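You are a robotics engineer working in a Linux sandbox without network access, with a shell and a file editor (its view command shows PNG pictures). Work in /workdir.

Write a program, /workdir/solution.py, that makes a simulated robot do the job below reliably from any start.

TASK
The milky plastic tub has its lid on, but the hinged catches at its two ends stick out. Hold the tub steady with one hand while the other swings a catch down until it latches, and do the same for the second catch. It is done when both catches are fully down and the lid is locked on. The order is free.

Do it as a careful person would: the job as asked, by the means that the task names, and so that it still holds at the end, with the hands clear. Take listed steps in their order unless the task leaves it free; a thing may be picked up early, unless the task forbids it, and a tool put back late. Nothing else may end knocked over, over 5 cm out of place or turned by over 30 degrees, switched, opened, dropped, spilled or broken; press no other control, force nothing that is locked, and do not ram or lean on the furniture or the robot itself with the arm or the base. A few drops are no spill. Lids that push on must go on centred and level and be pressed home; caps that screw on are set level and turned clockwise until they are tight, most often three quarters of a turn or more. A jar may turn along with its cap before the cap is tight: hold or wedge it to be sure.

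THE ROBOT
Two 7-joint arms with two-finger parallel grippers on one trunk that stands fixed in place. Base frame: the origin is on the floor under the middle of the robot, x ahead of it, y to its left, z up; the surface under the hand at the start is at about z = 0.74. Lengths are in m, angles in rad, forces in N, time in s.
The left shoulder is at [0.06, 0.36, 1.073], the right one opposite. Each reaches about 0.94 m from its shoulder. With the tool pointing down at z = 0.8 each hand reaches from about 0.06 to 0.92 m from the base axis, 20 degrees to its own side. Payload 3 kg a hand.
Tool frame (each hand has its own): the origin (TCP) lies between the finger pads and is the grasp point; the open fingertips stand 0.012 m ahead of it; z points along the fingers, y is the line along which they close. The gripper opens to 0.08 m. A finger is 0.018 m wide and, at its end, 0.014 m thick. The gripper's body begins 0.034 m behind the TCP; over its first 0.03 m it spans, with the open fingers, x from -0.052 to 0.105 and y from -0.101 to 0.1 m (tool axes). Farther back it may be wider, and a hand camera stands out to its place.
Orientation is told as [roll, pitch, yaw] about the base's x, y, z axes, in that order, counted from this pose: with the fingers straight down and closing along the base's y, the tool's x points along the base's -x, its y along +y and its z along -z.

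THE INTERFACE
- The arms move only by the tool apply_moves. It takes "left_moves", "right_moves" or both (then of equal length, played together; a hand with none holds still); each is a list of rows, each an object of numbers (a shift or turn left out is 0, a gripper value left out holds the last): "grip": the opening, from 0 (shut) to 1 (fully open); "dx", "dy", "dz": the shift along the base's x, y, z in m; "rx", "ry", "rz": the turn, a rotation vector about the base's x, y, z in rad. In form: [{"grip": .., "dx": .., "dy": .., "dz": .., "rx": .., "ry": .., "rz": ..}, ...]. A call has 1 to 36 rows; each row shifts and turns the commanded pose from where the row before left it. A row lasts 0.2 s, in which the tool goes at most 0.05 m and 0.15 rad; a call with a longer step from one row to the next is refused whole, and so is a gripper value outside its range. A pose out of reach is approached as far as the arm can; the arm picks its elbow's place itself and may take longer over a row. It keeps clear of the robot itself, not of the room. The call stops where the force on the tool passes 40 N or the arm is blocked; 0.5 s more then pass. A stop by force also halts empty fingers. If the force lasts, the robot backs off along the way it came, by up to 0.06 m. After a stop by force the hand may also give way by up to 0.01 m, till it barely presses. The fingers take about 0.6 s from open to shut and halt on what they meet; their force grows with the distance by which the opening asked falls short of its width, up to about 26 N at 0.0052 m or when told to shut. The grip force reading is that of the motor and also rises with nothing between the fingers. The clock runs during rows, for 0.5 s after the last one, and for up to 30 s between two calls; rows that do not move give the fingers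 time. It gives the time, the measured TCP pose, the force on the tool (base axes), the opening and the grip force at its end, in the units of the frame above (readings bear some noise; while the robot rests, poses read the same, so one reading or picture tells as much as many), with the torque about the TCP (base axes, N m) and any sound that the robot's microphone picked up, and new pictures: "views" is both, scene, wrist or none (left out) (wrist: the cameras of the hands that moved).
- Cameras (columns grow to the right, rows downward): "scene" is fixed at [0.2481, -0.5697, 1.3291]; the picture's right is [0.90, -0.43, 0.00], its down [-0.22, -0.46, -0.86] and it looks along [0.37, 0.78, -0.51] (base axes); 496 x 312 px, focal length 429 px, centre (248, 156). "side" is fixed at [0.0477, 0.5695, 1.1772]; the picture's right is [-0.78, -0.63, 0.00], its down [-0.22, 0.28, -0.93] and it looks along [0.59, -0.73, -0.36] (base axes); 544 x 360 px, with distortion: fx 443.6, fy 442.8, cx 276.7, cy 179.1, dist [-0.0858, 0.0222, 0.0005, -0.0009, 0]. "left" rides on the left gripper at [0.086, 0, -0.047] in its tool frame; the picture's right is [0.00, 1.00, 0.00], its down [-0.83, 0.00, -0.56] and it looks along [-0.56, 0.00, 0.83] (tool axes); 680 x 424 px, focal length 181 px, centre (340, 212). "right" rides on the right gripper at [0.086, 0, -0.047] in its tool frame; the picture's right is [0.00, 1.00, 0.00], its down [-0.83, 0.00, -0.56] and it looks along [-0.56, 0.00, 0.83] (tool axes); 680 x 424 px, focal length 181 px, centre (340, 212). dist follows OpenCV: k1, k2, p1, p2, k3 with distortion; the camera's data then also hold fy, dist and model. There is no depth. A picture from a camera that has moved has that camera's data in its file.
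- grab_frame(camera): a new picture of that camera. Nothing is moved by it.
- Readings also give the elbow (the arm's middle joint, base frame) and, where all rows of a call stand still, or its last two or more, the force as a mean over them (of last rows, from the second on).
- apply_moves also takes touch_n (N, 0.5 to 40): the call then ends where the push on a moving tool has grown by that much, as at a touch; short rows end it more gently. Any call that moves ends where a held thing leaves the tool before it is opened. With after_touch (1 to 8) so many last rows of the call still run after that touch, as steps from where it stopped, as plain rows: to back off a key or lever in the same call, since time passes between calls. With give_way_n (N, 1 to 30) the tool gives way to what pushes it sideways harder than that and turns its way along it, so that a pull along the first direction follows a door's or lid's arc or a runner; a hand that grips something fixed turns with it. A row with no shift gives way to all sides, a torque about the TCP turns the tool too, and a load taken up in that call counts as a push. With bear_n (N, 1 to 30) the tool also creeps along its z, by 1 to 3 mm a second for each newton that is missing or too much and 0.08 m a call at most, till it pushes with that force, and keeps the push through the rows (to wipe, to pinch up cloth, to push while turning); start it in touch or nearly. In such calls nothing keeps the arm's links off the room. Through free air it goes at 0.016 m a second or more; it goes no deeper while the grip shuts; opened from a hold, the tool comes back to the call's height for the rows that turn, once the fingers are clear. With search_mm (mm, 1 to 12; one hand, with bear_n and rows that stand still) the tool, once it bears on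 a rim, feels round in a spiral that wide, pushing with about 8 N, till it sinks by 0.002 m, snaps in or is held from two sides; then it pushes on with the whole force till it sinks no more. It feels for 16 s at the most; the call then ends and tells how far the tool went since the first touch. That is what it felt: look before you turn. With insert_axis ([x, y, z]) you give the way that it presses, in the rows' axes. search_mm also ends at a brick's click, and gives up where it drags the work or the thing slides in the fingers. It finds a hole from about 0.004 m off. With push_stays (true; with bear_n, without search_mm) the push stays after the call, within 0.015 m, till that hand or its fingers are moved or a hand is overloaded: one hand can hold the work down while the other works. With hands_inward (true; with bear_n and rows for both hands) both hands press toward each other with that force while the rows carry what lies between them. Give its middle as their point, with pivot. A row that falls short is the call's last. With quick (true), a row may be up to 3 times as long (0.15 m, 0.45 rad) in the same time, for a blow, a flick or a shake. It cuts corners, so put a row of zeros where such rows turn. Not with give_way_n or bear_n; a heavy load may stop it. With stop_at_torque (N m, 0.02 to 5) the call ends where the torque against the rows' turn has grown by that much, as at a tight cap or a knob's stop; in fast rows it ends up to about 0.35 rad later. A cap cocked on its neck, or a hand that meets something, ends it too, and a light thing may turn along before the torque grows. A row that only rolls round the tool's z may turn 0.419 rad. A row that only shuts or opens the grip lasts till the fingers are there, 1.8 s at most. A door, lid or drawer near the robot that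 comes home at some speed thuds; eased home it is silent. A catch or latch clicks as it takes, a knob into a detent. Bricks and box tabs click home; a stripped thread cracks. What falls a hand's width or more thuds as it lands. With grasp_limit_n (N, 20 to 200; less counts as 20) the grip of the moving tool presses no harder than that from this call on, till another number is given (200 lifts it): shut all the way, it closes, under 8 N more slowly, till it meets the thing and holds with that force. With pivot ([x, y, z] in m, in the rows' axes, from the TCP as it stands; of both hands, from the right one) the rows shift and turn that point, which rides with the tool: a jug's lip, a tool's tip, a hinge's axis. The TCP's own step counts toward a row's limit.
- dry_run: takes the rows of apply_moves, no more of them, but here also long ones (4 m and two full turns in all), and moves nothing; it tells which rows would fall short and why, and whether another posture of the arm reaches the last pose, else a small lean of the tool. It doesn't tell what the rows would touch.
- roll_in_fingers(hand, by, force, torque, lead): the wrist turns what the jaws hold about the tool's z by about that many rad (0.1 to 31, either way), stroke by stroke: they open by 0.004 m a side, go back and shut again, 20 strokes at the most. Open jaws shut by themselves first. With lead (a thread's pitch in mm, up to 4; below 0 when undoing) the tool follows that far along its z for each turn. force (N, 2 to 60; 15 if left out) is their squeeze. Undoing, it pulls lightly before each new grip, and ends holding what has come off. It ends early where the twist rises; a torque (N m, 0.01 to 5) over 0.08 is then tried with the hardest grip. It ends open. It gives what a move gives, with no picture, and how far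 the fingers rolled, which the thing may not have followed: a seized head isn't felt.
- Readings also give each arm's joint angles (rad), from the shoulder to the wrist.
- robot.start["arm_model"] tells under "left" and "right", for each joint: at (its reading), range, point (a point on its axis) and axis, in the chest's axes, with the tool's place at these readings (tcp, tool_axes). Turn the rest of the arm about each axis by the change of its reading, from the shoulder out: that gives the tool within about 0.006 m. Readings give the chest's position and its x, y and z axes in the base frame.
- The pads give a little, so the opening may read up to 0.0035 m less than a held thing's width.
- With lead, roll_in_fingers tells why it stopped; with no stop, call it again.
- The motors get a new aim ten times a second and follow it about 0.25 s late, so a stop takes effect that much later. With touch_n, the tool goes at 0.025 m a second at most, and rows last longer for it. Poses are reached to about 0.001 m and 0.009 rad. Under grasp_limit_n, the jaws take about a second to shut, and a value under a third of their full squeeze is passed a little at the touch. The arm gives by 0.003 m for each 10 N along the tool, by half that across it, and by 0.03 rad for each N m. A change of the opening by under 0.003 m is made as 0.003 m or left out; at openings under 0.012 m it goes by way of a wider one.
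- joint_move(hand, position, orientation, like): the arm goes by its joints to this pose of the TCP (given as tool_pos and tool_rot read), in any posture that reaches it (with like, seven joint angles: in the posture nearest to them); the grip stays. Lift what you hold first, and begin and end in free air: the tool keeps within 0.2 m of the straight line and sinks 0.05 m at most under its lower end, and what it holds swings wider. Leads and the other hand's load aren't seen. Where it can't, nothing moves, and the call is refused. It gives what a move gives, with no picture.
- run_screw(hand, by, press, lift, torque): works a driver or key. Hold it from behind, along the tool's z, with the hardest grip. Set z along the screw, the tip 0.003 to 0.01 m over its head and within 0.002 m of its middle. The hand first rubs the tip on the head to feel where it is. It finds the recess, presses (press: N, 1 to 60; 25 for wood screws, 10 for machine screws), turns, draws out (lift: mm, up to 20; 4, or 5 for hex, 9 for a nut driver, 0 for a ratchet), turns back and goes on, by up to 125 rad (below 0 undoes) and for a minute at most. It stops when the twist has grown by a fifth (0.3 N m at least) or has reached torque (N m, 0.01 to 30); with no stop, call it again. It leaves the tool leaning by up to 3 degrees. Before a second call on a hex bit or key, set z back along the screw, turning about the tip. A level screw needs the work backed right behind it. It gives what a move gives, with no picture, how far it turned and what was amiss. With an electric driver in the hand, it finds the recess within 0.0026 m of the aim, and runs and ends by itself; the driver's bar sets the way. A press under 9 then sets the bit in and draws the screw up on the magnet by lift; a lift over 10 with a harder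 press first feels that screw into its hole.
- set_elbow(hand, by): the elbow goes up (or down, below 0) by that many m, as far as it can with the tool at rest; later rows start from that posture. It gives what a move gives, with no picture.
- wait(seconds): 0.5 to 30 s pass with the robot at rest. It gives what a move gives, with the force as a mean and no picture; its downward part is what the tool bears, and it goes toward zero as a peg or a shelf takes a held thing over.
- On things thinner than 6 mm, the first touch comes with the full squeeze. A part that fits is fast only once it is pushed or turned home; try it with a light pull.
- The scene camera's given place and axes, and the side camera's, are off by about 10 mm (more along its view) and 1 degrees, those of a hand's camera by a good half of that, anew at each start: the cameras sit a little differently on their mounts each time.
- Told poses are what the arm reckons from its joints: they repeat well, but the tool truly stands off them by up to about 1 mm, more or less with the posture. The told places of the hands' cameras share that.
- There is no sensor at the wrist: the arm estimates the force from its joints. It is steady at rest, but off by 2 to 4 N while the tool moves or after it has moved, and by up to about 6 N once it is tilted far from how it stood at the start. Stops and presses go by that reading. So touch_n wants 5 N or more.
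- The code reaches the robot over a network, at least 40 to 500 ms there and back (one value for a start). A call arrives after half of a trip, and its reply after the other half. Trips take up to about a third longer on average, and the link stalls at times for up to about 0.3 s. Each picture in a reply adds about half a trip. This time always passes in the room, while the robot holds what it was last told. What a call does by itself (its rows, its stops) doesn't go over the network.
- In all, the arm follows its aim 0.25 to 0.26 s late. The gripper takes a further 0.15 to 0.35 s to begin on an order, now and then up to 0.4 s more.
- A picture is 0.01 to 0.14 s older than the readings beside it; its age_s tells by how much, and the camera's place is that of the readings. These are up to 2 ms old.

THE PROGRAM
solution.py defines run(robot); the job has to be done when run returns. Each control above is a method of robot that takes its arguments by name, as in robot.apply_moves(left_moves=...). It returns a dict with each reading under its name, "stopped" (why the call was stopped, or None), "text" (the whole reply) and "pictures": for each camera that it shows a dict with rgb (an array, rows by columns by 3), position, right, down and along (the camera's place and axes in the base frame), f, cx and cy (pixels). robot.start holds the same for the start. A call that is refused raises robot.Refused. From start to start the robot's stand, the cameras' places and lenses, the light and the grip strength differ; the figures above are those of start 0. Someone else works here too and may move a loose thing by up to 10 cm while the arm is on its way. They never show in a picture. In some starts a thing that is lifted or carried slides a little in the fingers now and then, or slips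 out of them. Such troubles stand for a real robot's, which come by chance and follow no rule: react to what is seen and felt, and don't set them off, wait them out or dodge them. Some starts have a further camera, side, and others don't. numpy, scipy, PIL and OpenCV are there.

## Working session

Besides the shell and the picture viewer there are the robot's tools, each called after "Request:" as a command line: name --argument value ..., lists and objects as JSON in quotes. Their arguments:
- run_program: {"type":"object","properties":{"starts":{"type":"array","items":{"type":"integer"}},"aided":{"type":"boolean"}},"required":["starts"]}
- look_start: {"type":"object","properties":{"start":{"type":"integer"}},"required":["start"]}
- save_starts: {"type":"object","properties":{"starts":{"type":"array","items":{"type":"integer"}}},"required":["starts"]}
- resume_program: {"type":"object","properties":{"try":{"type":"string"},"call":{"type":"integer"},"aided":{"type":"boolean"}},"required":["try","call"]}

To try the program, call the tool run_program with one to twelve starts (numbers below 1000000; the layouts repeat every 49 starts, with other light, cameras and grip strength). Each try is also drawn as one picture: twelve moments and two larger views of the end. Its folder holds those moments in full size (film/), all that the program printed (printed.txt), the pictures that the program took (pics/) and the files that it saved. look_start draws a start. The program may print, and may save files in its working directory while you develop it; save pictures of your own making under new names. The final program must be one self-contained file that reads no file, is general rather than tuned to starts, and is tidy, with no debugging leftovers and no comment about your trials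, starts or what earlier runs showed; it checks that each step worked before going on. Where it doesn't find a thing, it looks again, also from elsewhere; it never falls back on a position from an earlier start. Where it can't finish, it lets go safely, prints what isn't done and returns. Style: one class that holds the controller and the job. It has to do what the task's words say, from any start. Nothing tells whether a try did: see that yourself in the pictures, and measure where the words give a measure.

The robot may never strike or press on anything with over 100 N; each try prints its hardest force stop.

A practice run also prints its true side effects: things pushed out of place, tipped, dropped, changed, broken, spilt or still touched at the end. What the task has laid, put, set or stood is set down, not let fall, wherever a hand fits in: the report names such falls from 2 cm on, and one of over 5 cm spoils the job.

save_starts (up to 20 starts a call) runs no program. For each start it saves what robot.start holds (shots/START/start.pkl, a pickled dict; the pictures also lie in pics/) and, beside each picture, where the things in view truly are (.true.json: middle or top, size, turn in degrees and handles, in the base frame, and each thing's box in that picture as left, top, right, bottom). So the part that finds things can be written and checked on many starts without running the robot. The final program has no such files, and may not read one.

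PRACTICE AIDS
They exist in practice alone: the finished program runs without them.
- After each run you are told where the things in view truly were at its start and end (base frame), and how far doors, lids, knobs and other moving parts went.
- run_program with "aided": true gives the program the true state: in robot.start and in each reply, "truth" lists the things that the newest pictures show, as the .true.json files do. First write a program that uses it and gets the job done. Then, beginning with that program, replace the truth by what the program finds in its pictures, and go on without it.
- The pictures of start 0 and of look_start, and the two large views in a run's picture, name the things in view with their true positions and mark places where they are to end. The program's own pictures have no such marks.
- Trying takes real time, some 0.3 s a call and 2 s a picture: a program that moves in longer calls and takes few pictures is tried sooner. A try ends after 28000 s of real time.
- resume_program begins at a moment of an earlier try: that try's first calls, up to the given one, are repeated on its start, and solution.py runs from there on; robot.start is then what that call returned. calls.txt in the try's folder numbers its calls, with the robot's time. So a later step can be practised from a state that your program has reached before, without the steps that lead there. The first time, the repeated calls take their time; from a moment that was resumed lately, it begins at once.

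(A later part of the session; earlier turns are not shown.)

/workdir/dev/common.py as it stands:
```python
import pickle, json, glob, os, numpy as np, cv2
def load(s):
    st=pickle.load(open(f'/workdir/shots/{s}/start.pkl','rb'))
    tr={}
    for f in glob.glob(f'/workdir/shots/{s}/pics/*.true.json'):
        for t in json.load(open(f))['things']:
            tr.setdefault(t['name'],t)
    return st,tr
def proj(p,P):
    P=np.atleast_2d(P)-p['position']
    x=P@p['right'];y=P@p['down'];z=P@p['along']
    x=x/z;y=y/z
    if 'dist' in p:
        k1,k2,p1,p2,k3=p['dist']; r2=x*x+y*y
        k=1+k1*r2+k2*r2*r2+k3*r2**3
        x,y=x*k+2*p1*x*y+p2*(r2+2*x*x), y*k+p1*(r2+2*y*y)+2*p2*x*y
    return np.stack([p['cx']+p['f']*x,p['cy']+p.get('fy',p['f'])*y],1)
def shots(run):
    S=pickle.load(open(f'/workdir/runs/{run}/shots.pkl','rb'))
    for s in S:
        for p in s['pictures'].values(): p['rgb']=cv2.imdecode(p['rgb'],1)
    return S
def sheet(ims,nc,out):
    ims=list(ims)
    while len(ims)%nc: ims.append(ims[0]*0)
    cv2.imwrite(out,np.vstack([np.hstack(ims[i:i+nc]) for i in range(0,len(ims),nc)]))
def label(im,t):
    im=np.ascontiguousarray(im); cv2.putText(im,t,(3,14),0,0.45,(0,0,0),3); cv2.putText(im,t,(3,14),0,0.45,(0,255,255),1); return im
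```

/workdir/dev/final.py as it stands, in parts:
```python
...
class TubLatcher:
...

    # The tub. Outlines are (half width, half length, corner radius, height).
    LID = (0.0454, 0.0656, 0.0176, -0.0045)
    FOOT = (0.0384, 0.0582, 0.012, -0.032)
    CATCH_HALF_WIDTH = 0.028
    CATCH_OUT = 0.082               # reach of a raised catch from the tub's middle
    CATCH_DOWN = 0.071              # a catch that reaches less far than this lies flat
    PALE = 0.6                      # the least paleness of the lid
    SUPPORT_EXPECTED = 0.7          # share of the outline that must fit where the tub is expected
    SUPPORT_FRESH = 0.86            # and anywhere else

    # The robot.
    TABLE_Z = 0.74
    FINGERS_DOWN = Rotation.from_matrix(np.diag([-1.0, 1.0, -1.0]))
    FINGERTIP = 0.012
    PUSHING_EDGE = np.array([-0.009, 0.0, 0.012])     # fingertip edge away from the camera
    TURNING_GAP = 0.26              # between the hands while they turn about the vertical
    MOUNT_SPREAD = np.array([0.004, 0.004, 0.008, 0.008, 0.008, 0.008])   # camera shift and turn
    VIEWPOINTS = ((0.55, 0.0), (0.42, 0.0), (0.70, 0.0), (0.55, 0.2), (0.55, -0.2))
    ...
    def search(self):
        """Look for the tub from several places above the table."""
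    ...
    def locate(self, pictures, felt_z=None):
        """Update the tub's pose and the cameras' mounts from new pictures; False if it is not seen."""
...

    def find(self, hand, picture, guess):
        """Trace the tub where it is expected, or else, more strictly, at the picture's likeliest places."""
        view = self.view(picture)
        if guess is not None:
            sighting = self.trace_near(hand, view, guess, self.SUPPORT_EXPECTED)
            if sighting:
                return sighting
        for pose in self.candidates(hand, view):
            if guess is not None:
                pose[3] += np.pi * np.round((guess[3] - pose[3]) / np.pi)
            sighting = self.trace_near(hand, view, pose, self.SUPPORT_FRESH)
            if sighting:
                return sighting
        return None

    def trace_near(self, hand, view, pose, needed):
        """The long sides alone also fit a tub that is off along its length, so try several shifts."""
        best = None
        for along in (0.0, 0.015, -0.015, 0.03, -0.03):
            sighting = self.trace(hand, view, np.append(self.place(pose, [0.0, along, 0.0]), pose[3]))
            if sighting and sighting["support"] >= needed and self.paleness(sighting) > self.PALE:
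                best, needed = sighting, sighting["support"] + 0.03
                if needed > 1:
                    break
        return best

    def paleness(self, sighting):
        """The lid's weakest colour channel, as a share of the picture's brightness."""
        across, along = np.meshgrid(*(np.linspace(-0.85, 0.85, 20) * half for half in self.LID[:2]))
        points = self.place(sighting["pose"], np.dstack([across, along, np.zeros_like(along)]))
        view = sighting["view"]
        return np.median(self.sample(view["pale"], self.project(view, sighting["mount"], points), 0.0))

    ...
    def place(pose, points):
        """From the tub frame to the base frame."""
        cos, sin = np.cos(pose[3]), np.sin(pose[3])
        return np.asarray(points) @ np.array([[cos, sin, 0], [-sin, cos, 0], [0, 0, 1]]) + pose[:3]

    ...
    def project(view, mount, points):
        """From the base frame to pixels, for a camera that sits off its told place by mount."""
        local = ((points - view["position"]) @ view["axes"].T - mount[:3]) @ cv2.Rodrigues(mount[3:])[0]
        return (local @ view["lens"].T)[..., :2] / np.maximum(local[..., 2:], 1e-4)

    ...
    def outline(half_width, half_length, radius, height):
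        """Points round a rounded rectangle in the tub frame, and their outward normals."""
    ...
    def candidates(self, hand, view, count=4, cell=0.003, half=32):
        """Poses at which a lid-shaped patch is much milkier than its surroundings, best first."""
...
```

```bash
cd /workdir && cat > dev/t10.py <<'E'
# replay the recorded pictures of whole runs; at each view also try guesses that are off, as after a move of the tub
import sys, json, time, types, glob, re, copy, importlib, numpy as np, cv2
sys.path.insert(0,'/workdir/dev')
from multiprocessing import Pool
M=importlib.import_module(sys.argv[1]); TubLatcher=M.TubLatcher
def readpic(f):
    p=json.load(open(f[:-4]+'.json')); p['rgb']=cv2.imread(f)[...,::-1].copy(); return p
def one(run):
    rng=np.random.default_rng(1)
    groups={}
    for f in sorted(glob.glob(f'/workdir/runs/{run}/pics/*.png')):
        m=re.search(r'(\d+)_(left|right)',f.split('/')[-1])
        if m: groups.setdefault(m.group(1),{})[m.group(2)]=readpic(f)
    c=TubLatcher(types.SimpleNamespace(start=None)); lines=[]; tot=np.zeros(3,int)
    for k,pics in groups.items():
        t=time.process_time(); ok=c.locate(pics); dt=time.process_time()-t
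        s=f"{run} {k} {ok} {dt:.2f}s "
        for h,g in c.in_sight.items():
            good=wrong=none=0
            for _ in range(4):
                a=rng.uniform(0,6.28); d=rng.uniform(0.005,0.06)
                guess=c.tub+[0.35*d*np.cos(a)*rng.integers(0,2),d*np.sign(np.sin(a)),0,rng.normal()*0.05]
                q=c.find(h,pics[h],guess)
                if q is None: none+=1
                else:
                    # compare in the picture
                    P=c.outline(*c.LID)[0]
                    e=np.abs(c.project(q['view'],q['mount'],c.place(q['pose'],P))-c.project(g['view'],g['mount'],c.place(g['pose'],P))).max()
                    if e<3: good+=1
                    else: wrong+=1; s+=f"[wrong s{q['support']:.2f} {1000*(q['pose']-c.tub)[1]:.0f}mm] "
            tot+=[good,none,wrong]
            s+=f"{h[0]} s{g['support']:.2f} {good}/{none}/{wrong}  "
        lines.append(s)
    return lines,tot
if __name__=='__main__':
    with Pool(2) as p:
        T=0
        for lines,tot in p.map(one,sys.argv[3:]):
            if sys.argv[2]=='v': print('\n'.join(lines))
            else: print('\n'.join(l for l in lines if 'wrong' in l))
            T=T+tot
    print('good/none/wrong',T)
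E
OMP_NUM_THREADS=1 python3 dev/t10.py final_v1 q 007_start100 009_start20 009_start22 009_start23 | tail -1;  OMP_NUM_THREADS=1 python3 dev/t10.py final v 007_start100 009_start20 009_start22 009_start23
```

```text
good/none/wrong [357   0  15]
007_start100 000 True 0.20s l s0.99 4/0/0  r s1.00 4/0/0  
007_start100 002 True 0.13s l s1.00 4/0/0  r s1.00 4/0/0  
007_start100 005 True 0.15s l s1.00 4/0/0  r s1.00 4/0/0  
007_start100 006 True 0.15s l s1.00 4/0/0  r s1.00 4/0/0  
007_start100 007 True 0.37s l s1.00 4/0/0  r s0.71 3/1/0  
007_start100 013 True 0.25s l s0.93 4/0/0  
007_start100 021 True 0.17s l s1.00 4/0/0  r s1.00 4/0/0  
007_start100 023 True 0.18s l s1.00 4/0/0  r s1.00 4/0/0  
007_start100 024 True 0.37s l s0.73 3/1/0  r s0.99 4/0/0  
007_start100 030 True 0.28s r s0.93 4/0/0  
007_start100 038 True 0.20s l s1.00 4/0/0  r s1.00 4/0/0  
007_start100 040 True 0.21s l s1.00 4/0/0  r s1.00 4/0/0  
009_start20 000 True 0.35s l s1.00 4/0/0  r s0.92 4/0/0  
009_start20 002 True 0.13s l s1.00 4/0/0  r s0.98 4/0/0  
009_start20 003 True 0.14s [wrong s0.97 -5mm] l s1.00 3/0/1  r s1.00 4/0/0  
009_start20 006 True 0.15s l s1.00 4/0/0  r s1.00 4/0/0  
009_start20 007 True 0.16s l s1.00 4/0/0  r s1.00 4/0/0  
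009_start20 008 True 2.08s l s1.00 4/0/0  
009_start20 014 True 0.30s l s0.93 4/0/0  
009_start20 022 True 0.17s l s1.00 4/0/0  r s1.00 4/0/0  
009_start20 024 True 0.19s l s1.00 4/0/0  r s1.00 4/0/0  
009_start20 025 True 2.24s r s0.98 4/0/0  
009_start20 030 True 0.35s r s0.91 4/0/0  
009_start20 039 True 0.21s l s1.00 4/0/0  r s1.00 4/0/0  
009_start20 040 True 0.22s l s1.00 4/0/0  r s1.00 4/0/0  
009_start22 000 True 0.16s l s0.97 4/0/0  r s1.00 4/0/0  
009_start22 002 True 0.12s l s1.00 4/0/0  r s1.00 4/0/0  
009_start22 005 True 0.17s l s1.00 4/0/0  r s1.00 4/0/0  
009_start22 006 True 0.15s l s1.00 4/0/0  r s1.00 4/0/0  
009_start22 007 True 0.32s l s1.00 4/0/0  r s0.71 3/1/0  
009_start22 013 True 0.25s l s0.92 4/0/0  
009_start22 023 True 0.19s l s1.00 4/0/0  r s1.00 4/0/0  
009_start22 024 True 0.32s l s0.95 4/0/0  r s1.00 4/0/0  
009_start22 025 True 1.76s r s1.00 4/0/0  
009_start22 031 True 0.26s r s0.93 4/0/0  
009_start22 042 True 0.21s l s1.00 4/0/0  r s1.00 4/0/0  
009_start22 043 True 0.20s l s1.00 4/0/0  r s1.00 4/0/0  
009_start23 000 True 0.16s l s0.98 4/0/0  r s1.00 4/0/0  
009_start23 002 True 0.12s [wrong s0.71 6mm] l s1.00 3/0/1  r s1.00 4/0/0  
009_start23 005 True 0.13s l s1.00 4/0/0  r s1.00 4/0/0  
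009_start23 006 True 0.14s l s1.00 4/0/0  r s1.00 4/0/0  
009_start23 007 True 0.34s l s1.00 4/0/0  r s0.71 2/2/0  
009_start23 013 True 0.24s l s0.92 4/0/0  
009_start23 021 True 0.18s l s1.00 4/0/0  r s1.00 4/0/0  
009_start23 023 True 0.41s l s0.85 4/0/0  r s1.00 4/0/0  
009_start23 024 True 2.23s [wrong s0.81 13mm] r s0.98 3/0/1  
009_start23 030 True 0.32s r s0.93 4/0/0  
009_start23 038 True 0.20s l s1.00 4/0/0  r s1.00 4/0/0  
009_start23 040 True 0.41s l s0.85 4/0/0  r s1.00 4/0/0  
009_start23 041 True 0.56s l s0.84 4/0/0  r s0.71 4/0/0  
009_start23 046 True 0.39s l s0.76 4/0/0  
009_start23 055 True 0.23s l s1.00 4/0/0  r s1.00 4/0/0  
009_start23 057 True 0.25s l s1.00 4/0/0  r s1.00 4/0/0  
good/none/wrong [364   5   3]
```

```bash
cd /workdir && python3 - <<'E'
s=open('dev/final.py').read()
old=s[s.index("    def find(self, hand, picture, guess):"):s.index("    def trace_near(self")]
new='''    def find(self, hand, picture, guess):
        """Trace the tub where it is expected; unless that fits well, try the picture's likeliest places."""
        view = self.view(picture)
        expected = None if guess is None else self.trace_near(hand, view, guess, self.FAIR_SUPPORT)
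        if expected and expected["support"] >= self.GOOD_SUPPORT:
            return expected
        for pose in self.candidates(hand, view):
            if guess is not None:
                pose[3] += np.pi * np.round((guess[3] - pose[3]) / np.pi)
            sighting = self.trace_near(hand, view, pose, self.GOOD_SUPPORT)
            if sighting:
                return sighting
        return expected

'''
s=s.replace(old,new)
s=s.replace('''    SUPPORT_EXPECTED = 0.7          # share of the outline that must fit where the tub is expected
    SUPPORT_FRESH = 0.86            # and anywhere else
''','''    FAIR_SUPPORT = 0.7              # share of the outline that must fit where the tub is expected
    GOOD_SUPPORT = 0.86             # and anywhere else
''')
open('dev/final.py','w').write(s)
E
cat > dev/t11.py <<'E'
import sys, json, types, numpy as np, cv2
sys.path.insert(0,'/workdir/dev')
from common import sheet,label
from final import TubLatcher
def readpic(f):
    p=json.load(open(f[:-4]+'.json')); p['rgb']=cv2.imread(f)[...,::-1].copy(); return p
ims=[]
for f,g in (('runs/009_start23/pics/040_left',(.53,0)),('runs/009_start23/pics/041_left',(.53,0)),('runs/009_start23/pics/046_left',(.53,0)),('runs/009_start23/pics/013_left',(.53,0)),
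            ('shots/14/pics/000_left',(.58,.05)),('shots/8/pics/000_left',(.58,.05)),('shots/13/pics/000_left',None),('shots/16/pics/000_left',None),('shots/13/pics/000_right',None)):
    if g is None:
        from common import load
        g=load(int(f.split('/')[1]))[1]['milky spares tub']['centre'][:2]
    p=readpic('/workdir/'+f+'.png'); c=TubLatcher(types.SimpleNamespace(start=None)); h=f.split('_')[-1]
    v=c.view(p); q=c.trace_near(h,v,np.array([*g,.772,0]),0.1)
    im=cv2.resize(np.ascontiguousarray(p['rgb'][...,::-1]),None,fx=2.5,fy=2.5,interpolation=cv2.INTER_CUBIC)
    m=((c.project(v,np.zeros(6),np.array([*g,.765]))+.5)*2.5).astype(int)
    if q:
        px=c.project(v,q['mount'],c.place(q['pose'],q['points']))
        for a,u in zip(px,q['used']): cv2.circle(im,tuple(((a+.5)*2.5).astype(int).tolist()),2,(0,255,0) if u else (0,0,255),-1)
    im=cv2.copyMakeBorder(im,200,200,200,200,0)[m[1]:m[1]+400,m[0]:m[0]+400]
    ims.append(label(im,f"{f[5:]} {q['support']:.2f} pale {c.paleness(q):.2f}" if q else f))
sheet(ims,3,'/workdir/v/thin.png')
E
python3 dev/t11.py
```

```text
(no output)
```

View /workdir/v/thin.png

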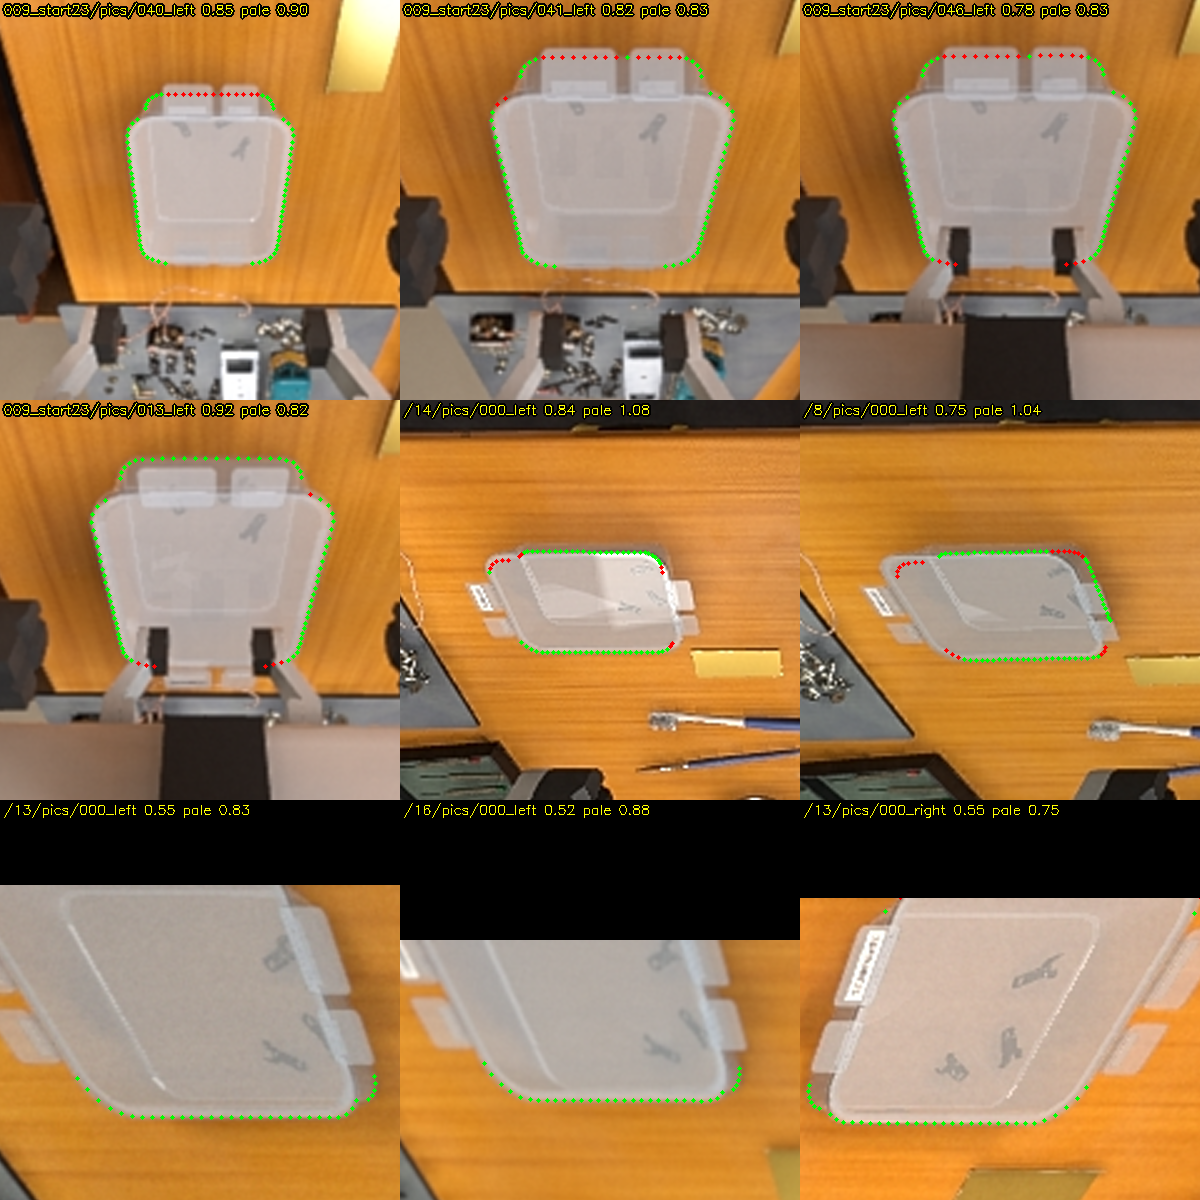

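```bash
cd /workdir && OMP_NUM_THREADS=1 python3 dev/t6.py | awk '{print $2, ($0 ~ /FALSE/ ? "FALSEHIT":"nofalse")}' | sort | uniq -c; OMP_NUM_THREADS=1 python3 dev/t10.py final q 007_start100 009_start20 009_start22 009_start23; cp dev/final.py solution.py; python3 -m pyflakes solution.py 2>&1 | head; awk 'length>110' solution.py
```

```text
      2 False nofalse
     38 True nofalse

009_start20 003 True 0.13s [wrong s0.97 -5mm] l s1.00 3/0/1  r s1.00 4/0/0  


good/none/wrong [366   5   1]
python3.13: No module named pyflakes
        points, normals = (np.vstack([(part * [x, y])[::x * y] for x, y in ((1, 1), (-1, 1), (-1, -1), (1, -1))])
            inner = cv2.fillConvexPoly(np.zeros((2 * half + 1,) * 2, np.float32), rim.round().astype(np.int32), 1)
```

Request:
run_program --starts '[201,202,203,204,205,206]'

```text
start 201: the program ran to its end; ended at 61 s after 32 calls; force stops 0; side effects: none; picture: runs/010_start201/film.png
truly, at the start (base frame, m): milky spares tub middle [0.53, 0.0, 0.755], turned -90.0 degrees; right catch of the spares tub middle [0.529, -0.071, 0.775], turned to 90.0 degrees (shut 0.0, open 90.0); left catch of the spares tub middle [0.529, 0.071, 0.775], turned to 90.0 degrees (shut 0.0, open 90.0); bench scale tare button middle [0.454, 0.265, 0.759], slid to -0.0 (shut 0.0, open 0.002); wheelset middle [0.586, -0.187, 0.752], turned -71.0 degrees; open-frame motor middle [0.493, -0.202, 0.755], turned -109.0 degrees; wheel on axle middle [0.608, -0.191, 0.749], turned -115.0 degrees; motor worm middle [0.492, -0.22, 0.755], turned to 0.0 degrees (shut 0.0, open 360.0); insulated wheel middle [0.581, -0.207, 0.746], turned -75.0 degrees; coupler middle [0.531, -0.209, 0.746], turned -43.0 degrees;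 motor lead middle [0.478, -0.181, 0.756]; insulated wheel middle [0.599, -0.201, 0.746], turned -65.0 degrees; insulated wheel middle [0.595, -0.215, 0.746], turned -80.0 degrees; coupler middle [0.521, -0.218, 0.746], turned -48.0 degrees; motor lead middle [0.522, -0.166, 0.745]; plain wheel middle [0.615, -0.219, 0.748], turned -42.0 degrees
truly, at the end (base frame, m): milky spares tub middle [0.531, 0.0, 0.755], turned -90.0 degrees; right catch of the spares tub middle [0.531, -0.066, 0.763], turned to -0.0 degrees (shut 0.0, open 90.0); left catch of the spares tub middle [0.53, 0.066, 0.763], turned to -0.0 degrees (shut 0.0, open 90.0); spares tub lid middle [0.531, 0.0, 0.771], turned -90.0 degrees; bench scale tare button middle [0.454, 0.265, 0.759], slid to -0.0 (shut 0.0, open 0.002); bench scale middle [0.54, 0.32, 0.749], turned -90.0 degrees; motor lead middle [0.522, -0.166, 0.745]; motor lead middle [0.509, -0.189, 0.762]; motor lead middle [0.478, -0.181, 0.756]; motor lead middle [0.486, -0.177, 0.749]; wheelset middle [0.586, -0.187, 0.752], turned -71.0 degrees; open-frame motor middle [0.493, -0.202, 0.755], turned -109.0 degrees; brass cover plate middle [0.615, 0.1, 0.742], turned -90.0 degrees; coupler middle [0.531, -0.209, 0.746], turned -43.0 degrees; wheel on axle middle [0.608, -0.191, 0.749], turned -115.0 degrees; pinion shaft middle [0.62, -0.188, 0.748], turned -89.0 degrees
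truly, parts that move: right catch of the spares tub turns from 0 (shut) to 90 (open) degrees: 90 at the start, -0 to 90 on the way, -0 at the end; left catch of the spares tub turns from 0 (shut) to 90 (open) degrees: 90 at the start, -0 to 90 on the way, -0 at the end; bench scale tare button slides from 0 (shut) to 2 (open) mm: -0 at the start, -0 to -0 on the way, -0 at the end; motor worm turns from 0 (shut) to 360 (open) degrees: 0 at the start, 0 to 0 on the way, 0 at the end; tool drawer slides from 0 (shut) to 320 (open) mm: 85 at the start, 85 to 85 on the way, 85 at the end
The left catch reaches 16 mm beyond the lid.
The right catch reaches 17 mm beyond the lid.
The left catch was swung down and clicked.
The left catch reaches 2 mm beyond the lid.
The right catch reaches 17 mm beyond the lid.
The right catch was swung down and clicked.
The left catch reaches 2 mm beyond the lid.
The right catch reaches 2 mm beyond the lid.
Done: both catches are down and the lid is locked on.

start 202: the program ran to its end; ended at 58 s after 32 calls; force stops 0; side effects: none; picture: runs/010_start202/film.png
truly, at the start (base frame, m): milky spares tub middle [0.53, 0.05, 0.755], turned -90.0 degrees; right catch of the spares tub middle [0.529, -0.021, 0.775], turned to 90.0 degrees (shut 0.0, open 90.0); left catch of the spares tub middle [0.529, 0.121, 0.775], turned to 90.0 degrees (shut 0.0, open 90.0); wheelset middle [0.586, -0.137, 0.752], turned -71.0 degrees; wheel on axle middle [0.608, -0.141, 0.749], turned -115.0 degrees; insulated wheel middle [0.581, -0.157, 0.746], turned -75.0 degrees; insulated wheel middle [0.599, -0.151, 0.746], turned -65.0 degrees; insulated wheel middle [0.595, -0.165, 0.746], turned -80.0 degrees; plain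 wheel middle [0.615, -0.169, 0.748], turned -42.0 degrees; insulated wheel middle [0.617, -0.156, 0.746], turned -31.0 degrees; open-frame motor middle [0.493, -0.152, 0.755], turned -109.0 degrees; geared axle middle [0.634, -0.156, 0.748], turned -5.0 degrees; coupler middle [0.531, -0.159, 0.746], turned -43.0 degrees; insulated wheel middle [0.606, -0.183, 0.746], turned -38.0 degrees; motor worm middle [0.492, -0.17, 0.755], turned to 0.0 degrees (shut 0.0, open 360.0); bench scale middle [0.54, 0.37, 0.749], turned -90.0 degrees
truly, at the end (base frame, m): milky spares tub middle [0.531, 0.05, 0.755], turned -90.0 degrees; right catch of the spares tub middle [0.53, -0.016, 0.763], turned to -0.0 degrees (shut 0.0, open 90.0); left catch of the spares tub middle [0.53, 0.116, 0.763], turned to -0.0 degrees (shut 0.0, open 90.0); spares tub lid middle [0.531, 0.05, 0.771], turned -90.0 degrees; bench scale tare button middle [0.454, 0.315, 0.759], slid to -0.0 (shut 0.0, open 0.002); bench scale middle [0.54, 0.37, 0.749], turned -90.0 degrees; motor lead middle [0.522, -0.116, 0.745]; motor lead middle [0.509, -0.139, 0.762]; motor lead middle [0.478, -0.131, 0.756]; motor lead middle [0.486, -0.127, 0.749]; wheelset middle [0.586, -0.137, 0.752], turned -71.0 degrees; brass cover plate middle [0.615, 0.15, 0.742], turned -90.0 degrees; open-frame motor middle [0.493, -0.152, 0.755], turned -109.0 degrees; coupler middle [0.531, -0.159, 0.746], turned -43.0 degrees; wheel on axle middle [0.608, -0.141, 0.749], turned -115.0 degrees; pinion shaft middle [0.62, -0.138, 0.748], turned -89.0 degrees
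truly, parts that move: right catch of the spares tub turns from 0 (shut) to 90 (open) degrees: 90 at the start, -0 to 90 on the way, -0 at the end; left catch of the spares tub turns from 0 (shut) to 90 (open) degrees: 90 at the start, -0 to 90 on the way, -0 at the end; motor worm turns from 0 (shut) to 360 (open) degrees: 0 at the start, 0 to 0 on the way, 0 at the end; bench scale tare button slides from 0 (shut) to 2 (open) mm: -0 at the start, -0 to -0 on the way, -0 at the end; tool drawer slides from 0 (shut) to 320 (open) mm: 85 at the start, 85 to 85 on the way, 85 at the end
The left catch reaches 17 mm beyond the lid.
The right catch reaches 16 mm beyond the lid.
The left catch was swung down and clicked.
The left catch reaches 2 mm beyond the lid.
The right catch reaches 16 mm beyond the lid.
The right catch was swung down and clicked.
The left catch reaches 2 mm beyond the lid.
The right catch reaches 2 mm beyond the lid.
Done: both catches are down and the lid is locked on.

start 203: the program ran to its end; ended at 64 s after 32 calls; force stops 0; side effects: none; picture: runs/010_start203/film.png
truly, at the start (base frame, m): milky spares tub middle [0.48, -0.05, 0.755], turned -90.0 degrees; right catch of the spares tub middle [0.479, -0.121, 0.775], turned to 90.0 degrees (shut 0.0, open 90.0); left catch of the spares tub middle [0.479, 0.021, 0.775], turned to 90.0 degrees (shut 0.0, open 90.0); plain wheel middle [0.565, -0.269, 0.748], turned -42.0 degrees; wheel on axle middle [0.558, -0.241, 0.749], turned -115.0 degrees; geared axle middle [0.584, -0.256, 0.748], turned -5.0 degrees; insulated wheel middle [0.556, -0.283, 0.746], turned -38.0 degrees; wheelset middle [0.536, -0.237, 0.752], turned -71.0 degrees; plain wheel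 middle [0.561, -0.269, 0.746], turned -90.0 degrees; plain wheel middle [0.584, -0.279, 0.746], turned -70.0 degrees; insulated wheel middle [0.567, -0.256, 0.746], turned -31.0 degrees; insulated wheel middle [0.545, -0.265, 0.746], turned -80.0 degrees; insulated wheel middle [0.549, -0.251, 0.746], turned -65.0 degrees; insulated wheel middle [0.531, -0.257, 0.746], turned -75.0 degrees; locomotive body shell middle [0.561, -0.39, 0.761], turned -89.0 degrees; motor lead middle [0.459, -0.239, 0.762]
truly, at the end (base frame, m): milky spares tub middle [0.48, -0.05, 0.755], turned -90.0 degrees; right catch of the spares tub middle [0.48, -0.117, 0.763], turned to -0.0 degrees (shut 0.0, open 90.0); left catch of the spares tub middle [0.48, 0.016, 0.763], turned to -0.0 degrees (shut 0.0, open 90.0); spares tub lid middle [0.48, -0.05, 0.771], turned -90.0 degrees; bench scale tare button middle [0.404, 0.215, 0.759], slid to -0.0 (shut 0.0, open 0.002); bench scale middle [0.49, 0.27, 0.749], turned -90.0 degrees; motor lead middle [0.472, -0.216, 0.745]; motor lead middle [0.459, -0.239, 0.762]; motor lead middle [0.428, -0.231, 0.756]; motor lead middle [0.436, -0.227, 0.749]; wheelset middle [0.536, -0.237, 0.752], turned -71.0 degrees; brass cover plate middle [0.565, 0.05, 0.742], turned -90.0 degrees; open-frame motor middle [0.443, -0.252, 0.755], turned -109.0 degrees; coupler middle [0.481, -0.259, 0.746], turned -43.0 degrees; wheel on axle middle [0.558, -0.241, 0.749], turned -115.0 degrees; pinion shaft middle [0.57, -0.238, 0.748], turned -89.0 degrees
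truly, parts that move: right catch of the spares tub turns from 0 (shut) to 90 (open) degrees: 90 at the start, -0 to 90 on the way, -0 at the end; left catch of the spares tub turns from 0 (shut) to 90 (open) degrees: 90 at the start, -0 to 90 on the way, -0 at the end; motor worm turns from 0 (shut) to 360 (open) degrees: 0 at the start, 0 to 0 on the way, 0 at the end; bench scale tare button slides from 0 (shut) to 2 (open) mm: -0 at the start, -0 to -0 on the way, -0 at the end; tool drawer slides from 0 (shut) to 320 (open) mm: 85 at the start, 85 to 85 on the way, 85 at the end
The left catch reaches 16 mm beyond the lid.
The right catch reaches 17 mm beyond the lid.
The left catch was swung down and clicked.
The left catch reaches 2 mm beyond the lid.
The right catch reaches 17 mm beyond the lid.
The right catch was swung down and clicked.
The left catch reaches 2 mm beyond the lid.
The right catch reaches 2 mm beyond the lid.
Done: both catches are down and the lid is locked on.

start 204: the program ran to its end; ended at 70 s after 32 calls; force stops 0; side effects: none; picture: runs/010_start204/film.png
truly, at the start (base frame, m): milky spares tub middle [0.58, 0.05, 0.755], turned -90.0 degrees; right catch of the spares tub middle [0.579, -0.021, 0.775], turned to 90.0 degrees (shut 0.0, open 90.0); left catch of the spares tub middle [0.579, 0.121, 0.775], turned to 90.0 degrees (shut 0.0, open 90.0); wheel on axle middle [0.658, -0.14, 0.749], turned -115.0 degrees; wheelset middle [0.636, -0.137, 0.752], turned -71.0 degrees; plain wheel middle [0.665, -0.169, 0.748], turned -42.0 degrees; geared axle middle [0.684, -0.156, 0.748], turned -5.0 degrees; bench scale tare button middle [0.504, 0.315, 0.759], slid to -0.0 (shut 0.0, open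 0.002); insulated wheel middle [0.649, -0.151, 0.746], turned -65.0 degrees; insulated wheel middle [0.667, -0.156, 0.746], turned -31.0 degrees; insulated wheel middle [0.645, -0.165, 0.746], turned -80.0 degrees; plain wheel middle [0.661, -0.169, 0.746], turned -90.0 degrees; insulated wheel middle [0.631, -0.157, 0.746], turned -75.0 degrees; insulated wheel middle [0.656, -0.183, 0.746], turned -38.0 degrees; plain wheel middle [0.684, -0.179, 0.746], turned -70.0 degrees; coupler middle [0.581, -0.158, 0.746], turned -43.0 degrees
truly, at the end (base frame, m): milky spares tub middle [0.581, 0.05, 0.755], turned -90.0 degrees; right catch of the spares tub middle [0.581, -0.016, 0.763], turned to -0.0 degrees (shut 0.0, open 90.0); left catch of the spares tub middle [0.58, 0.116, 0.763], turned to -0.0 degrees (shut 0.0, open 90.0); spares tub lid middle [0.581, 0.05, 0.771], turned -90.0 degrees; bench scale tare button middle [0.504, 0.315, 0.759], slid to -0.0 (shut 0.0, open 0.002); motor lead middle [0.572, -0.115, 0.745]; bench scale middle [0.59, 0.37, 0.749], turned -90.0 degrees; motor lead middle [0.559, -0.139, 0.762]; motor lead middle [0.528, -0.13, 0.756]; motor lead middle [0.536, -0.127, 0.749]; wheelset middle [0.636, -0.137, 0.752], turned -71.0 degrees; open-frame motor middle [0.543, -0.152, 0.755], turned -109.0 degrees; brass cover plate middle [0.665, 0.15, 0.742], turned -90.0 degrees; wheel on axle middle [0.658, -0.14, 0.749], turned -115.0 degrees; pinion shaft middle [0.67, -0.137, 0.748], turned -89.0 degrees; insulated wheel middle [0.631, -0.157, 0.746], turned -75.0 degrees
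truly, parts that move: right catch of the spares tub turns from 0 (shut) to 90 (open) degrees: 90 at the start, -0 to 90 on the way, -0 at the end; left catch of the spares tub turns from 0 (shut) to 90 (open) degrees: 90 at the start, -0 to 90 on the way, -0 at the end; bench scale tare button slides from 0 (shut) to 2 (open) mm: -0 at the start, -0 to -0 on the way, -0 at the end; motor worm turns from 0 (shut) to 360 (open) degrees: 0 at the start, 0 to 0 on the way, 0 at the end; tool drawer slides from 0 (shut) to 320 (open) mm: 85 at the start, 85 to 85 on the way, 85 at the end
The left catch reaches 16 mm beyond the lid.
The right catch reaches 17 mm beyond the lid.
The left catch was swung down and clicked.
The left catch reaches 2 mm beyond the lid.
The right catch reaches 17 mm beyond the lid.
The right catch was swung down and clicked.
The left catch reaches 3 mm beyond the lid.
The right catch reaches 2 mm beyond the lid.
Done: both catches are down and the lid is locked on.

start 205: the program ran to its end; ended at 64 s after 32 calls; force stops 0; side effects: none; picture: runs/010_start205/film.png
truly, at the start (base frame, m): milky spares tub middle [0.53, -0.05, 0.755], turned -90.0 degrees; right catch of the spares tub middle [0.529, -0.121, 0.775], turned to 90.0 degrees (shut 0.0, open 90.0); left catch of the spares tub middle [0.529, 0.021, 0.775], turned to 90.0 degrees (shut 0.0, open 90.0); locomotive body shell middle [0.611, -0.39, 0.761], turned -89.0 degrees; locomotive floor plate middle [0.564, -0.37, 0.75], turned -88.0 degrees; bench scale middle [0.54, 0.27, 0.749], turned -90.0 degrees; bench scale tare button middle [0.454, 0.215, 0.759], slid to -0.0 (shut 0.0, open 0.002); bogie side frame middle [0.514, -0.316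, 0.747], turned -91.0 degrees; bogie side frame middle [0.54, -0.383, 0.747], turned -97.0 degrees; bogie side frame middle [0.514, -0.388, 0.747], turned -77.0 degrees; gear frame middle [0.463, -0.36, 0.749], turned -88.0 degrees; bogie side frame middle [0.496, -0.381, 0.747], turned -68.0 degrees; motor worm middle [0.492, -0.27, 0.755], turned to 0.0 degrees (shut 0.0, open 360.0); bogie side frame middle [0.495, -0.313, 0.747], turned 87.0 degrees; drive axle middle [0.462, -0.379, 0.749], turned to 1.3 degrees (shut 0.0, open 360.0); bogie side frame middle [0.479, -0.32, 0.747], turned -91.0 degrees
truly, at the end (base frame, m): milky spares tub middle [0.531, -0.05, 0.755], turned -90.0 degrees; right catch of the spares tub middle [0.53, -0.116, 0.763], turned to -0.0 degrees (shut 0.0, open 90.0); left catch of the spares tub middle [0.53, 0.016, 0.763], turned to -0.0 degrees (shut 0.0, open 90.0); spares tub lid middle [0.531, -0.05, 0.771], turned -90.0 degrees; bench scale tare button middle [0.454, 0.215, 0.759], slid to -0.0 (shut 0.0, open 0.002); bench scale middle [0.54, 0.27, 0.749], turned -90.0 degrees; motor lead middle [0.522, -0.215, 0.745]; motor lead middle [0.509, -0.239, 0.762]; motor lead middle [0.478, -0.23, 0.756]; motor lead middle [0.486, -0.227, 0.749]; wheelset middle [0.586, -0.237, 0.752], turned -71.0 degrees; brass cover plate middle [0.615, 0.05, 0.742], turned -90.0 degrees; open-frame motor middle [0.493, -0.252, 0.755], turned -109.0 degrees; coupler middle [0.531, -0.258, 0.746], turned -43.0 degrees; wheel on axle middle [0.608, -0.24, 0.749], turned -115.0 degrees; pinion shaft middle [0.62, -0.237, 0.748], turned -89.0 degrees
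truly, parts that move: right catch of the spares tub turns from 0 (shut) to 90 (open) degrees: 90 at the start, -0 to 90 on the way, -0 at the end; left catch of the spares tub turns from 0 (shut) to 90 (open) degrees: 90 at the start, -0 to 90 on the way, -0 at the end; bench scale tare button slides from 0 (shut) to 2 (open) mm: -0 at the start, -0 to -0 on the way, -0 at the end; motor worm turns from 0 (shut) to 360 (open) degrees: 0 at the start, 0 to 0 on the way, 0 at the end; drive axle turns from 0 (shut) to 360 (open) degrees: 1.3 at the start, 1.3 to 1.3 on the way, 1.3 at the end; tool drawer slides from 0 (shut) to 320 (open) mm: 85 at the start, 85 to 85 on the way, 85 at the end
The left catch reaches 16 mm beyond the lid.
The right catch reaches 17 mm beyond the lid.
The left catch was swung down and clicked.
The left catch reaches 3 mm beyond the lid.
The right catch reaches 17 mm beyond the lid.
The right catch was swung down and clicked.
The left catch reaches 3 mm beyond the lid.
The right catch reaches 2 mm beyond the lid.
Done: both catches are down and the lid is locked on.

start 206: the program ran to its end; ended at 60 s after 32 calls; force stops 0; side effects: none; picture: runs/010_start206/film.png
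truly, at the start (base frame, m): milky spares tub middle [0.48, 0.0, 0.755], turned -90.0 degrees; right catch of the spares tub middle [0.479, -0.071, 0.775], turned to 90.0 degrees (shut 0.0, open 90.0); left catch of the spares tub middle [0.479, 0.071, 0.775], turned to 90.0 degrees (shut 0.0, open 90.0); wheel on axle middle [0.558, -0.191, 0.749], turned -115.0 degrees; geared axle middle [0.584, -0.206, 0.748], turned -5.0 degrees; plain wheel middle [0.565, -0.219, 0.748], turned -42.0 degrees; wheelset middle [0.536, -0.187, 0.752], turned -71.0 degrees; insulated wheel middle [0.567, -0.206, 0.746], turned -31.0 degrees; plain wheel middle [0.561, -0.219, 0.746], turned -90.0 degrees; plain wheel middle [0.584, -0.229, 0.746], turned -70.0 degrees; insulated wheel middle [0.556, -0.233, 0.746], turned -38.0 degrees; insulated wheel middle [0.545, -0.215, 0.746], turned -80.0 degrees; insulated wheel middle [0.549, -0.201, 0.746], turned -65.0 degrees; insulated wheel middle [0.531, -0.207, 0.746], turned -75.0 degrees; locomotive body shell middle [0.561, -0.34, 0.761], turned -89.0 degrees; coupler middle [0.481, -0.209, 0.746], turned -43.0 degrees
truly, at the end (base frame, m): milky spares tub middle [0.48, 0.0, 0.755], turned -90.0 degrees; right catch of the spares tub middle [0.479, -0.066, 0.763], turned to -0.0 degrees (shut 0.0, open 90.0); left catch of the spares tub middle [0.48, 0.066, 0.763], turned to -0.0 degrees (shut 0.0, open 90.0); spares tub lid middle [0.48, 0.0, 0.771], turned -90.0 degrees; bench scale tare button middle [0.404, 0.265, 0.759], slid to -0.0 (shut 0.0, open 0.002); bench scale middle [0.49, 0.32, 0.749], turned -90.0 degrees; motor lead middle [0.472, -0.166, 0.745]; motor lead middle [0.459, -0.189, 0.762]; motor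 lead middle [0.428, -0.181, 0.756]; motor lead middle [0.436, -0.177, 0.749]; wheelset middle [0.536, -0.187, 0.752], turned -71.0 degrees; brass cover plate middle [0.565, 0.1, 0.742], turned -90.0 degrees; open-frame motor middle [0.443, -0.202, 0.755], turned -109.0 degrees; coupler middle [0.481, -0.209, 0.746], turned -43.0 degrees; wheel on axle middle [0.558, -0.191, 0.749], turned -115.0 degrees; pinion shaft middle [0.57, -0.188, 0.748], turned -89.0 degrees
truly, parts that move: right catch of the spares tub turns from 0 (shut) to 90 (open) degrees: 90 at the start, -0 to 90 on the way, -0 at the end; left catch of the spares tub turns from 0 (shut) to 90 (open) degrees: 90 at the start, -0 to 90 on the way, -0 at the end; motor worm turns from 0 (shut) to 360 (open) degrees: 0 at the start, 0 to 0 on the way, 0 at the end; bench scale tare button slides from 0 (shut) to 2 (open) mm: -0 at the start, -0 to -0 on the way, -0 at the end; tool drawer slides from 0 (shut) to 320 (open) mm: 85 at the start, 85 to 85 on the way, 85 at the end
The left catch reaches 16 mm beyond the lid.
The right catch reaches 16 mm beyond the lid.
The left catch was swung down and clicked.
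The left catch reaches 2 mm beyond the lid.
The right catch reaches 16 mm beyond the lid.
The right catch was swung down and clicked.
The left catch reaches 2 mm beyond the lid.
The right catch reaches 2 mm beyond the lid.
Done: both catches are down and the lid is locked on.
```

```bash
cd /workdir && cmp solution.py dev/final.py && echo same && ls runs | tail -8 && sed -n 1,215p solution.py
```

```text
same
009_start22
009_start23
010_start201
010_start202
010_start203
010_start204
010_start205
010_start206
"""Latch both catches of the milky tub.

The hand cameras find the tub by its outline. One hand presses on the lid while the other swings
the catch at its own end down and pushes it home; then the hands change roles. A catch counts as
latched when it has clicked (or borne a firm push) and is seen from above to lie flat.

Tub frame: the origin is the middle of the lid's top, x runs across the tub, y toward the left
hand's end and z up. A tub pose is [x, y, z, yaw] in the base frame.
"""

import cv2
import numpy as np
from scipy.optimize import least_squares
from scipy.spatial.transform import Rotation


class TubLatcher:
    END = {"left": 1, "right": -1}
    OTHER = {"left": "right", "right": "left"}

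    # The tub. Outlines are (half width, half length, corner radius, height).
    LID = (0.0454, 0.0656, 0.0176, -0.0045)
    FOOT = (0.0384, 0.0582, 0.012, -0.032)
    CATCH_HALF_WIDTH = 0.028
    CATCH_OUT = 0.082               # reach of a raised catch from the tub's middle
    CATCH_DOWN = 0.071              # a catch that reaches less far than this lies flat
    PALE = 0.6                      # the least paleness of the lid
    FAIR_SUPPORT = 0.7              # share of the outline that must fit where the tub is expected
    GOOD_SUPPORT = 0.86             # and anywhere else

    # The robot.
    TABLE_Z = 0.74
    FINGERS_DOWN = Rotation.from_matrix(np.diag([-1.0, 1.0, -1.0]))
    FINGERTIP = 0.012
    PUSHING_EDGE = np.array([-0.009, 0.0, 0.012])     # fingertip edge away from the camera
    TURNING_GAP = 0.26              # between the hands while they turn about the vertical
    MOUNT_SPREAD = np.array([0.004, 0.004, 0.008, 0.008, 0.008, 0.008])   # camera shift and turn
    VIEWPOINTS = ((0.55, 0.0), (0.42, 0.0), (0.70, 0.0), (0.55, 0.2), (0.55, -0.2))

    # The job. The swing is the pushing edge's way: (out from the tub's middle, above the lid).
    HOLD_OUT = 0.03
    HOLD_FORCE = 15.0
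    FIRM_PUSH = 8.0
    LEAN = 0.12
    SWING = ((0.074, 0.013), (0.074, 0.009), (0.074, 0.005), (0.074, 0.001), (0.074, -0.003),
             (0.0735, -0.007), (0.072, -0.010), (0.070, -0.011), (0.068, -0.011),
             (0.0665, -0.011), (0.0655, -0.011))
    SWINGS_PER_CATCH = 3
    ROUNDS = 12

    def __init__(self, robot):
        self.robot = robot
        self.reading = robot.start
        self.clicks = 0
        self.mounts = {hand: np.zeros(6) for hand in self.END}
        self.stays = []             # each place where the tub has stood, with its sightings
        self.in_sight = {}
        self.latched = {hand: False for hand in self.END}
        self.swings = {hand: 0 for hand in self.END}

    # ---------------------------------------------------------------- the job

    def run(self):
        self.locate(self.reading["pictures"])
        undone = self.work()
        try:
            self.clear_hands()
        except (RuntimeError, self.robot.Refused) as trouble:
            print(f"The hands could not be moved well clear: {trouble}")
        if undone:
            print(f"Not done: not confirmed latched: the {' and the '.join(undone)} catch.")
        else:
            print("Done: both catches are down and the lid is locked on.")

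    def work(self):
        """Inspect and latch in turn, approaching afresh after any trouble; return the ends left undone."""
        undone, in_place = list(self.END), False
        for _ in range(self.ROUNDS):
            try:
                if not in_place:
                    self.clear_hands()
                    if not (self.in_sight or self.search()):
                        print("The tub was not found.")
                        break
                    self.approach()
                    in_place = True
                self.inspect()
                undone = [hand for hand in self.END if not self.latched[hand]]
                due = [hand for hand in undone if self.swings[hand] < self.SWINGS_PER_CATCH]
                if not due:
                    break
                self.latch(min(due, key=self.swings.get))
            except (RuntimeError, self.robot.Refused) as trouble:
                print(f"Setback: {trouble}")
                in_place = False
        return undone

    def search(self):
        """Look for the tub from several places above the table."""
        for x, y in self.VIEWPOINTS:
            reply = self.go({hand: ([x, y + 0.14 * end, self.TABLE_Z + 0.24], self.attitude(0.0), 1.0)
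                             for hand, end in self.END.items()}, views="wrist")
            if self.locate(reply["pictures"]):
                return True
        return False

    def approach(self):
        """Look from beside the tub, then turn the hands to face each other along it.

        Seeing the tub before and after that quarter turn shows how the cameras sit on the hands.
        """
        self.visit(lambda: {hand: (self.spot(hand, 0.13, 0.13, 0.06), self.attitude(self.tub[3]), 1.0)
                            for hand in self.END})
        self.go({hand: (self.spot(hand, 0.13, 0.13), self.facing(hand), 1.0) for hand in self.END})

    def inspect(self):
        """Look straight down on each catch; one that sticks out is not latched."""
        for hand, other in self.OTHER.items():
            self.visit(lambda: {hand: (self.spot(hand, -0.015, 0.09), self.facing(hand), 1.0),
                                other: (self.spot(other, 0.13, 0.13), self.facing(other), 1.0)},
                       needs=hand)
            reach = self.catch_reach(self.in_sight[hand])
            print(f"The {hand} catch reaches {1000 * (reach - self.LID[1]):.0f} mm beyond the lid.")
            if reach > self.CATCH_DOWN:
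                self.latched[hand] = False

    def latch(self, worker):
        holder = self.OTHER[worker]
        self.visit(lambda: {holder: (self.spot(holder, self.HOLD_OUT, 0.05), self.facing(holder), 0.5),
                            worker: (self.spot(worker, 0.085, 0.07), self.facing(worker, self.LEAN), 1.0)},
                   needs=worker, cameras=[worker])
        try:
            self.hold(holder)
            self.swing(worker)
        finally:
            self.lift(holder)

    def hold(self, holder):
        """Set the fingertips down on the lid, leave them pressing, and check where they stand."""
        target = self.spot(holder, self.HOLD_OUT, self.FINGERTIP)
        self.go({holder: (target + [0, 0, 0.02], self.facing(holder), None)}, step=0.01)
        rows = self.rows_along(holder, np.linspace(self.position(holder), target - [0, 0, 0.014], 18)[1:])
        if not self.apply({holder: rows}, touch_n=7.0)["stopped"]:
            raise RuntimeError("the holding hand felt no lid")
        self.apply({holder: [{}] * 6}, bear_n=self.HOLD_FORCE, push_stays=True)
        if abs(self.position(holder)[2] - target[2]) > 0.014:
            raise RuntimeError("the holding hand does not stand at the lid's height")
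        pictures = self.robot.grab_frame(camera=self.OTHER[holder])["pictures"]
        if not self.locate(pictures, felt_z=self.position(holder)[2] - self.FINGERTIP):
            raise RuntimeError("the tub is not seen under the holding hand")
        if np.linalg.norm(self.position(holder) - self.spot(holder, self.HOLD_OUT, self.FINGERTIP)) > 0.01:
            raise RuntimeError("the tub is no longer centred under the holding hand")

    def swing(self, worker):
        """With shut fingers, press the catch down along its arc and in against the tub."""
        attitude = self.facing(worker, self.LEAN)
        way = [self.spot(worker, out, up) - attitude.apply(self.PUSHING_EDGE) for out, up in self.SWING]
        outward = self.spot(worker, 1.0, 0.0) - self.tub[:3]
        self.go({worker: (way[0], attitude, 0.0)}, step=0.01)
        self.apply({worker: [{"grip": 0.0}]})
        if self.reading[f"{worker}_finger_gap"] > 0.005:
            raise RuntimeError("the working hand's fingers did not shut")
        if self.force(self.OTHER[worker])[2] < self.HOLD_FORCE / 2:
            raise RuntimeError("the holding hand no longer presses on the lid")

        self.swings[worker] += 1
        clicks, idle = self.clicks, self.force(worker)
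        firm = False
        try:
            self.apply({worker: self.rows_along(worker, way[1:]) + [{}] * 2}, touch_n=14.0)
            for _ in range(6):
                if self.clicks > clicks or self.position(worker)[2] > way[-1][2] + 0.004:
                    break
                firm = (self.force(worker) - idle) @ outward > self.FIRM_PUSH
                if firm:
                    break
                self.apply({worker: [self.row(-0.0015 * outward), {}, {}]})
        finally:
            self.apply({worker: [self.row(0.006 * outward)] * 2})
            self.lift(worker)
        clicked = self.clicks > clicks
        self.latched[worker] = bool(clicked or firm)
        print(f"The {worker} catch was swung down {'and clicked' if clicked else 'but did not click'}.")

    def visit(self, goals, needs=None, cameras=END):
        """Go to a place set relative to the tub and look; follow the tub if it stands elsewhere."""
        for _ in range(4):
            aimed_at = self.tub.copy()
            pictures = self.go(goals(), views="wrist")["pictures"]
            if not self.locate({hand: pictures[hand] for hand in cameras if hand in pictures}):
                raise RuntimeError("the tub is out of sight")
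            if self.same_pose(self.tub, aimed_at, 0.012, 0.07) and needs in (None, *self.in_sight):
                return
        raise RuntimeError("no steady view of the tub")

    # ---------------------------------------------------------------- moving

    @property
    def tub(self):
        return self.stays[-1]["pose"]

    def spot(self, hand, out, up, across=0.0):
        """The point that lies so far out toward this hand's end of the tub and so high above the lid."""
        return self.place(self.tub, [across, self.END[hand] * out, up])

    def attitude(self, yaw, lean=0.0):
        """Fingers down, turned by yaw, with the hand leaning toward its camera."""
        return Rotation.from_euler("yz", [-lean, yaw]) * self.FINGERS_DOWN

    def facing(self, hand, lean=0.0):
        """Fingers closing across the tub, camera outward: so both hands fit over it at once."""
        return self.attitude(self.tub[3] - self.END[hand] * np.pi / 2, lean)

    def position(self, hand):
        return np.array(self.reading[f"{hand}_tool_pos"])
```

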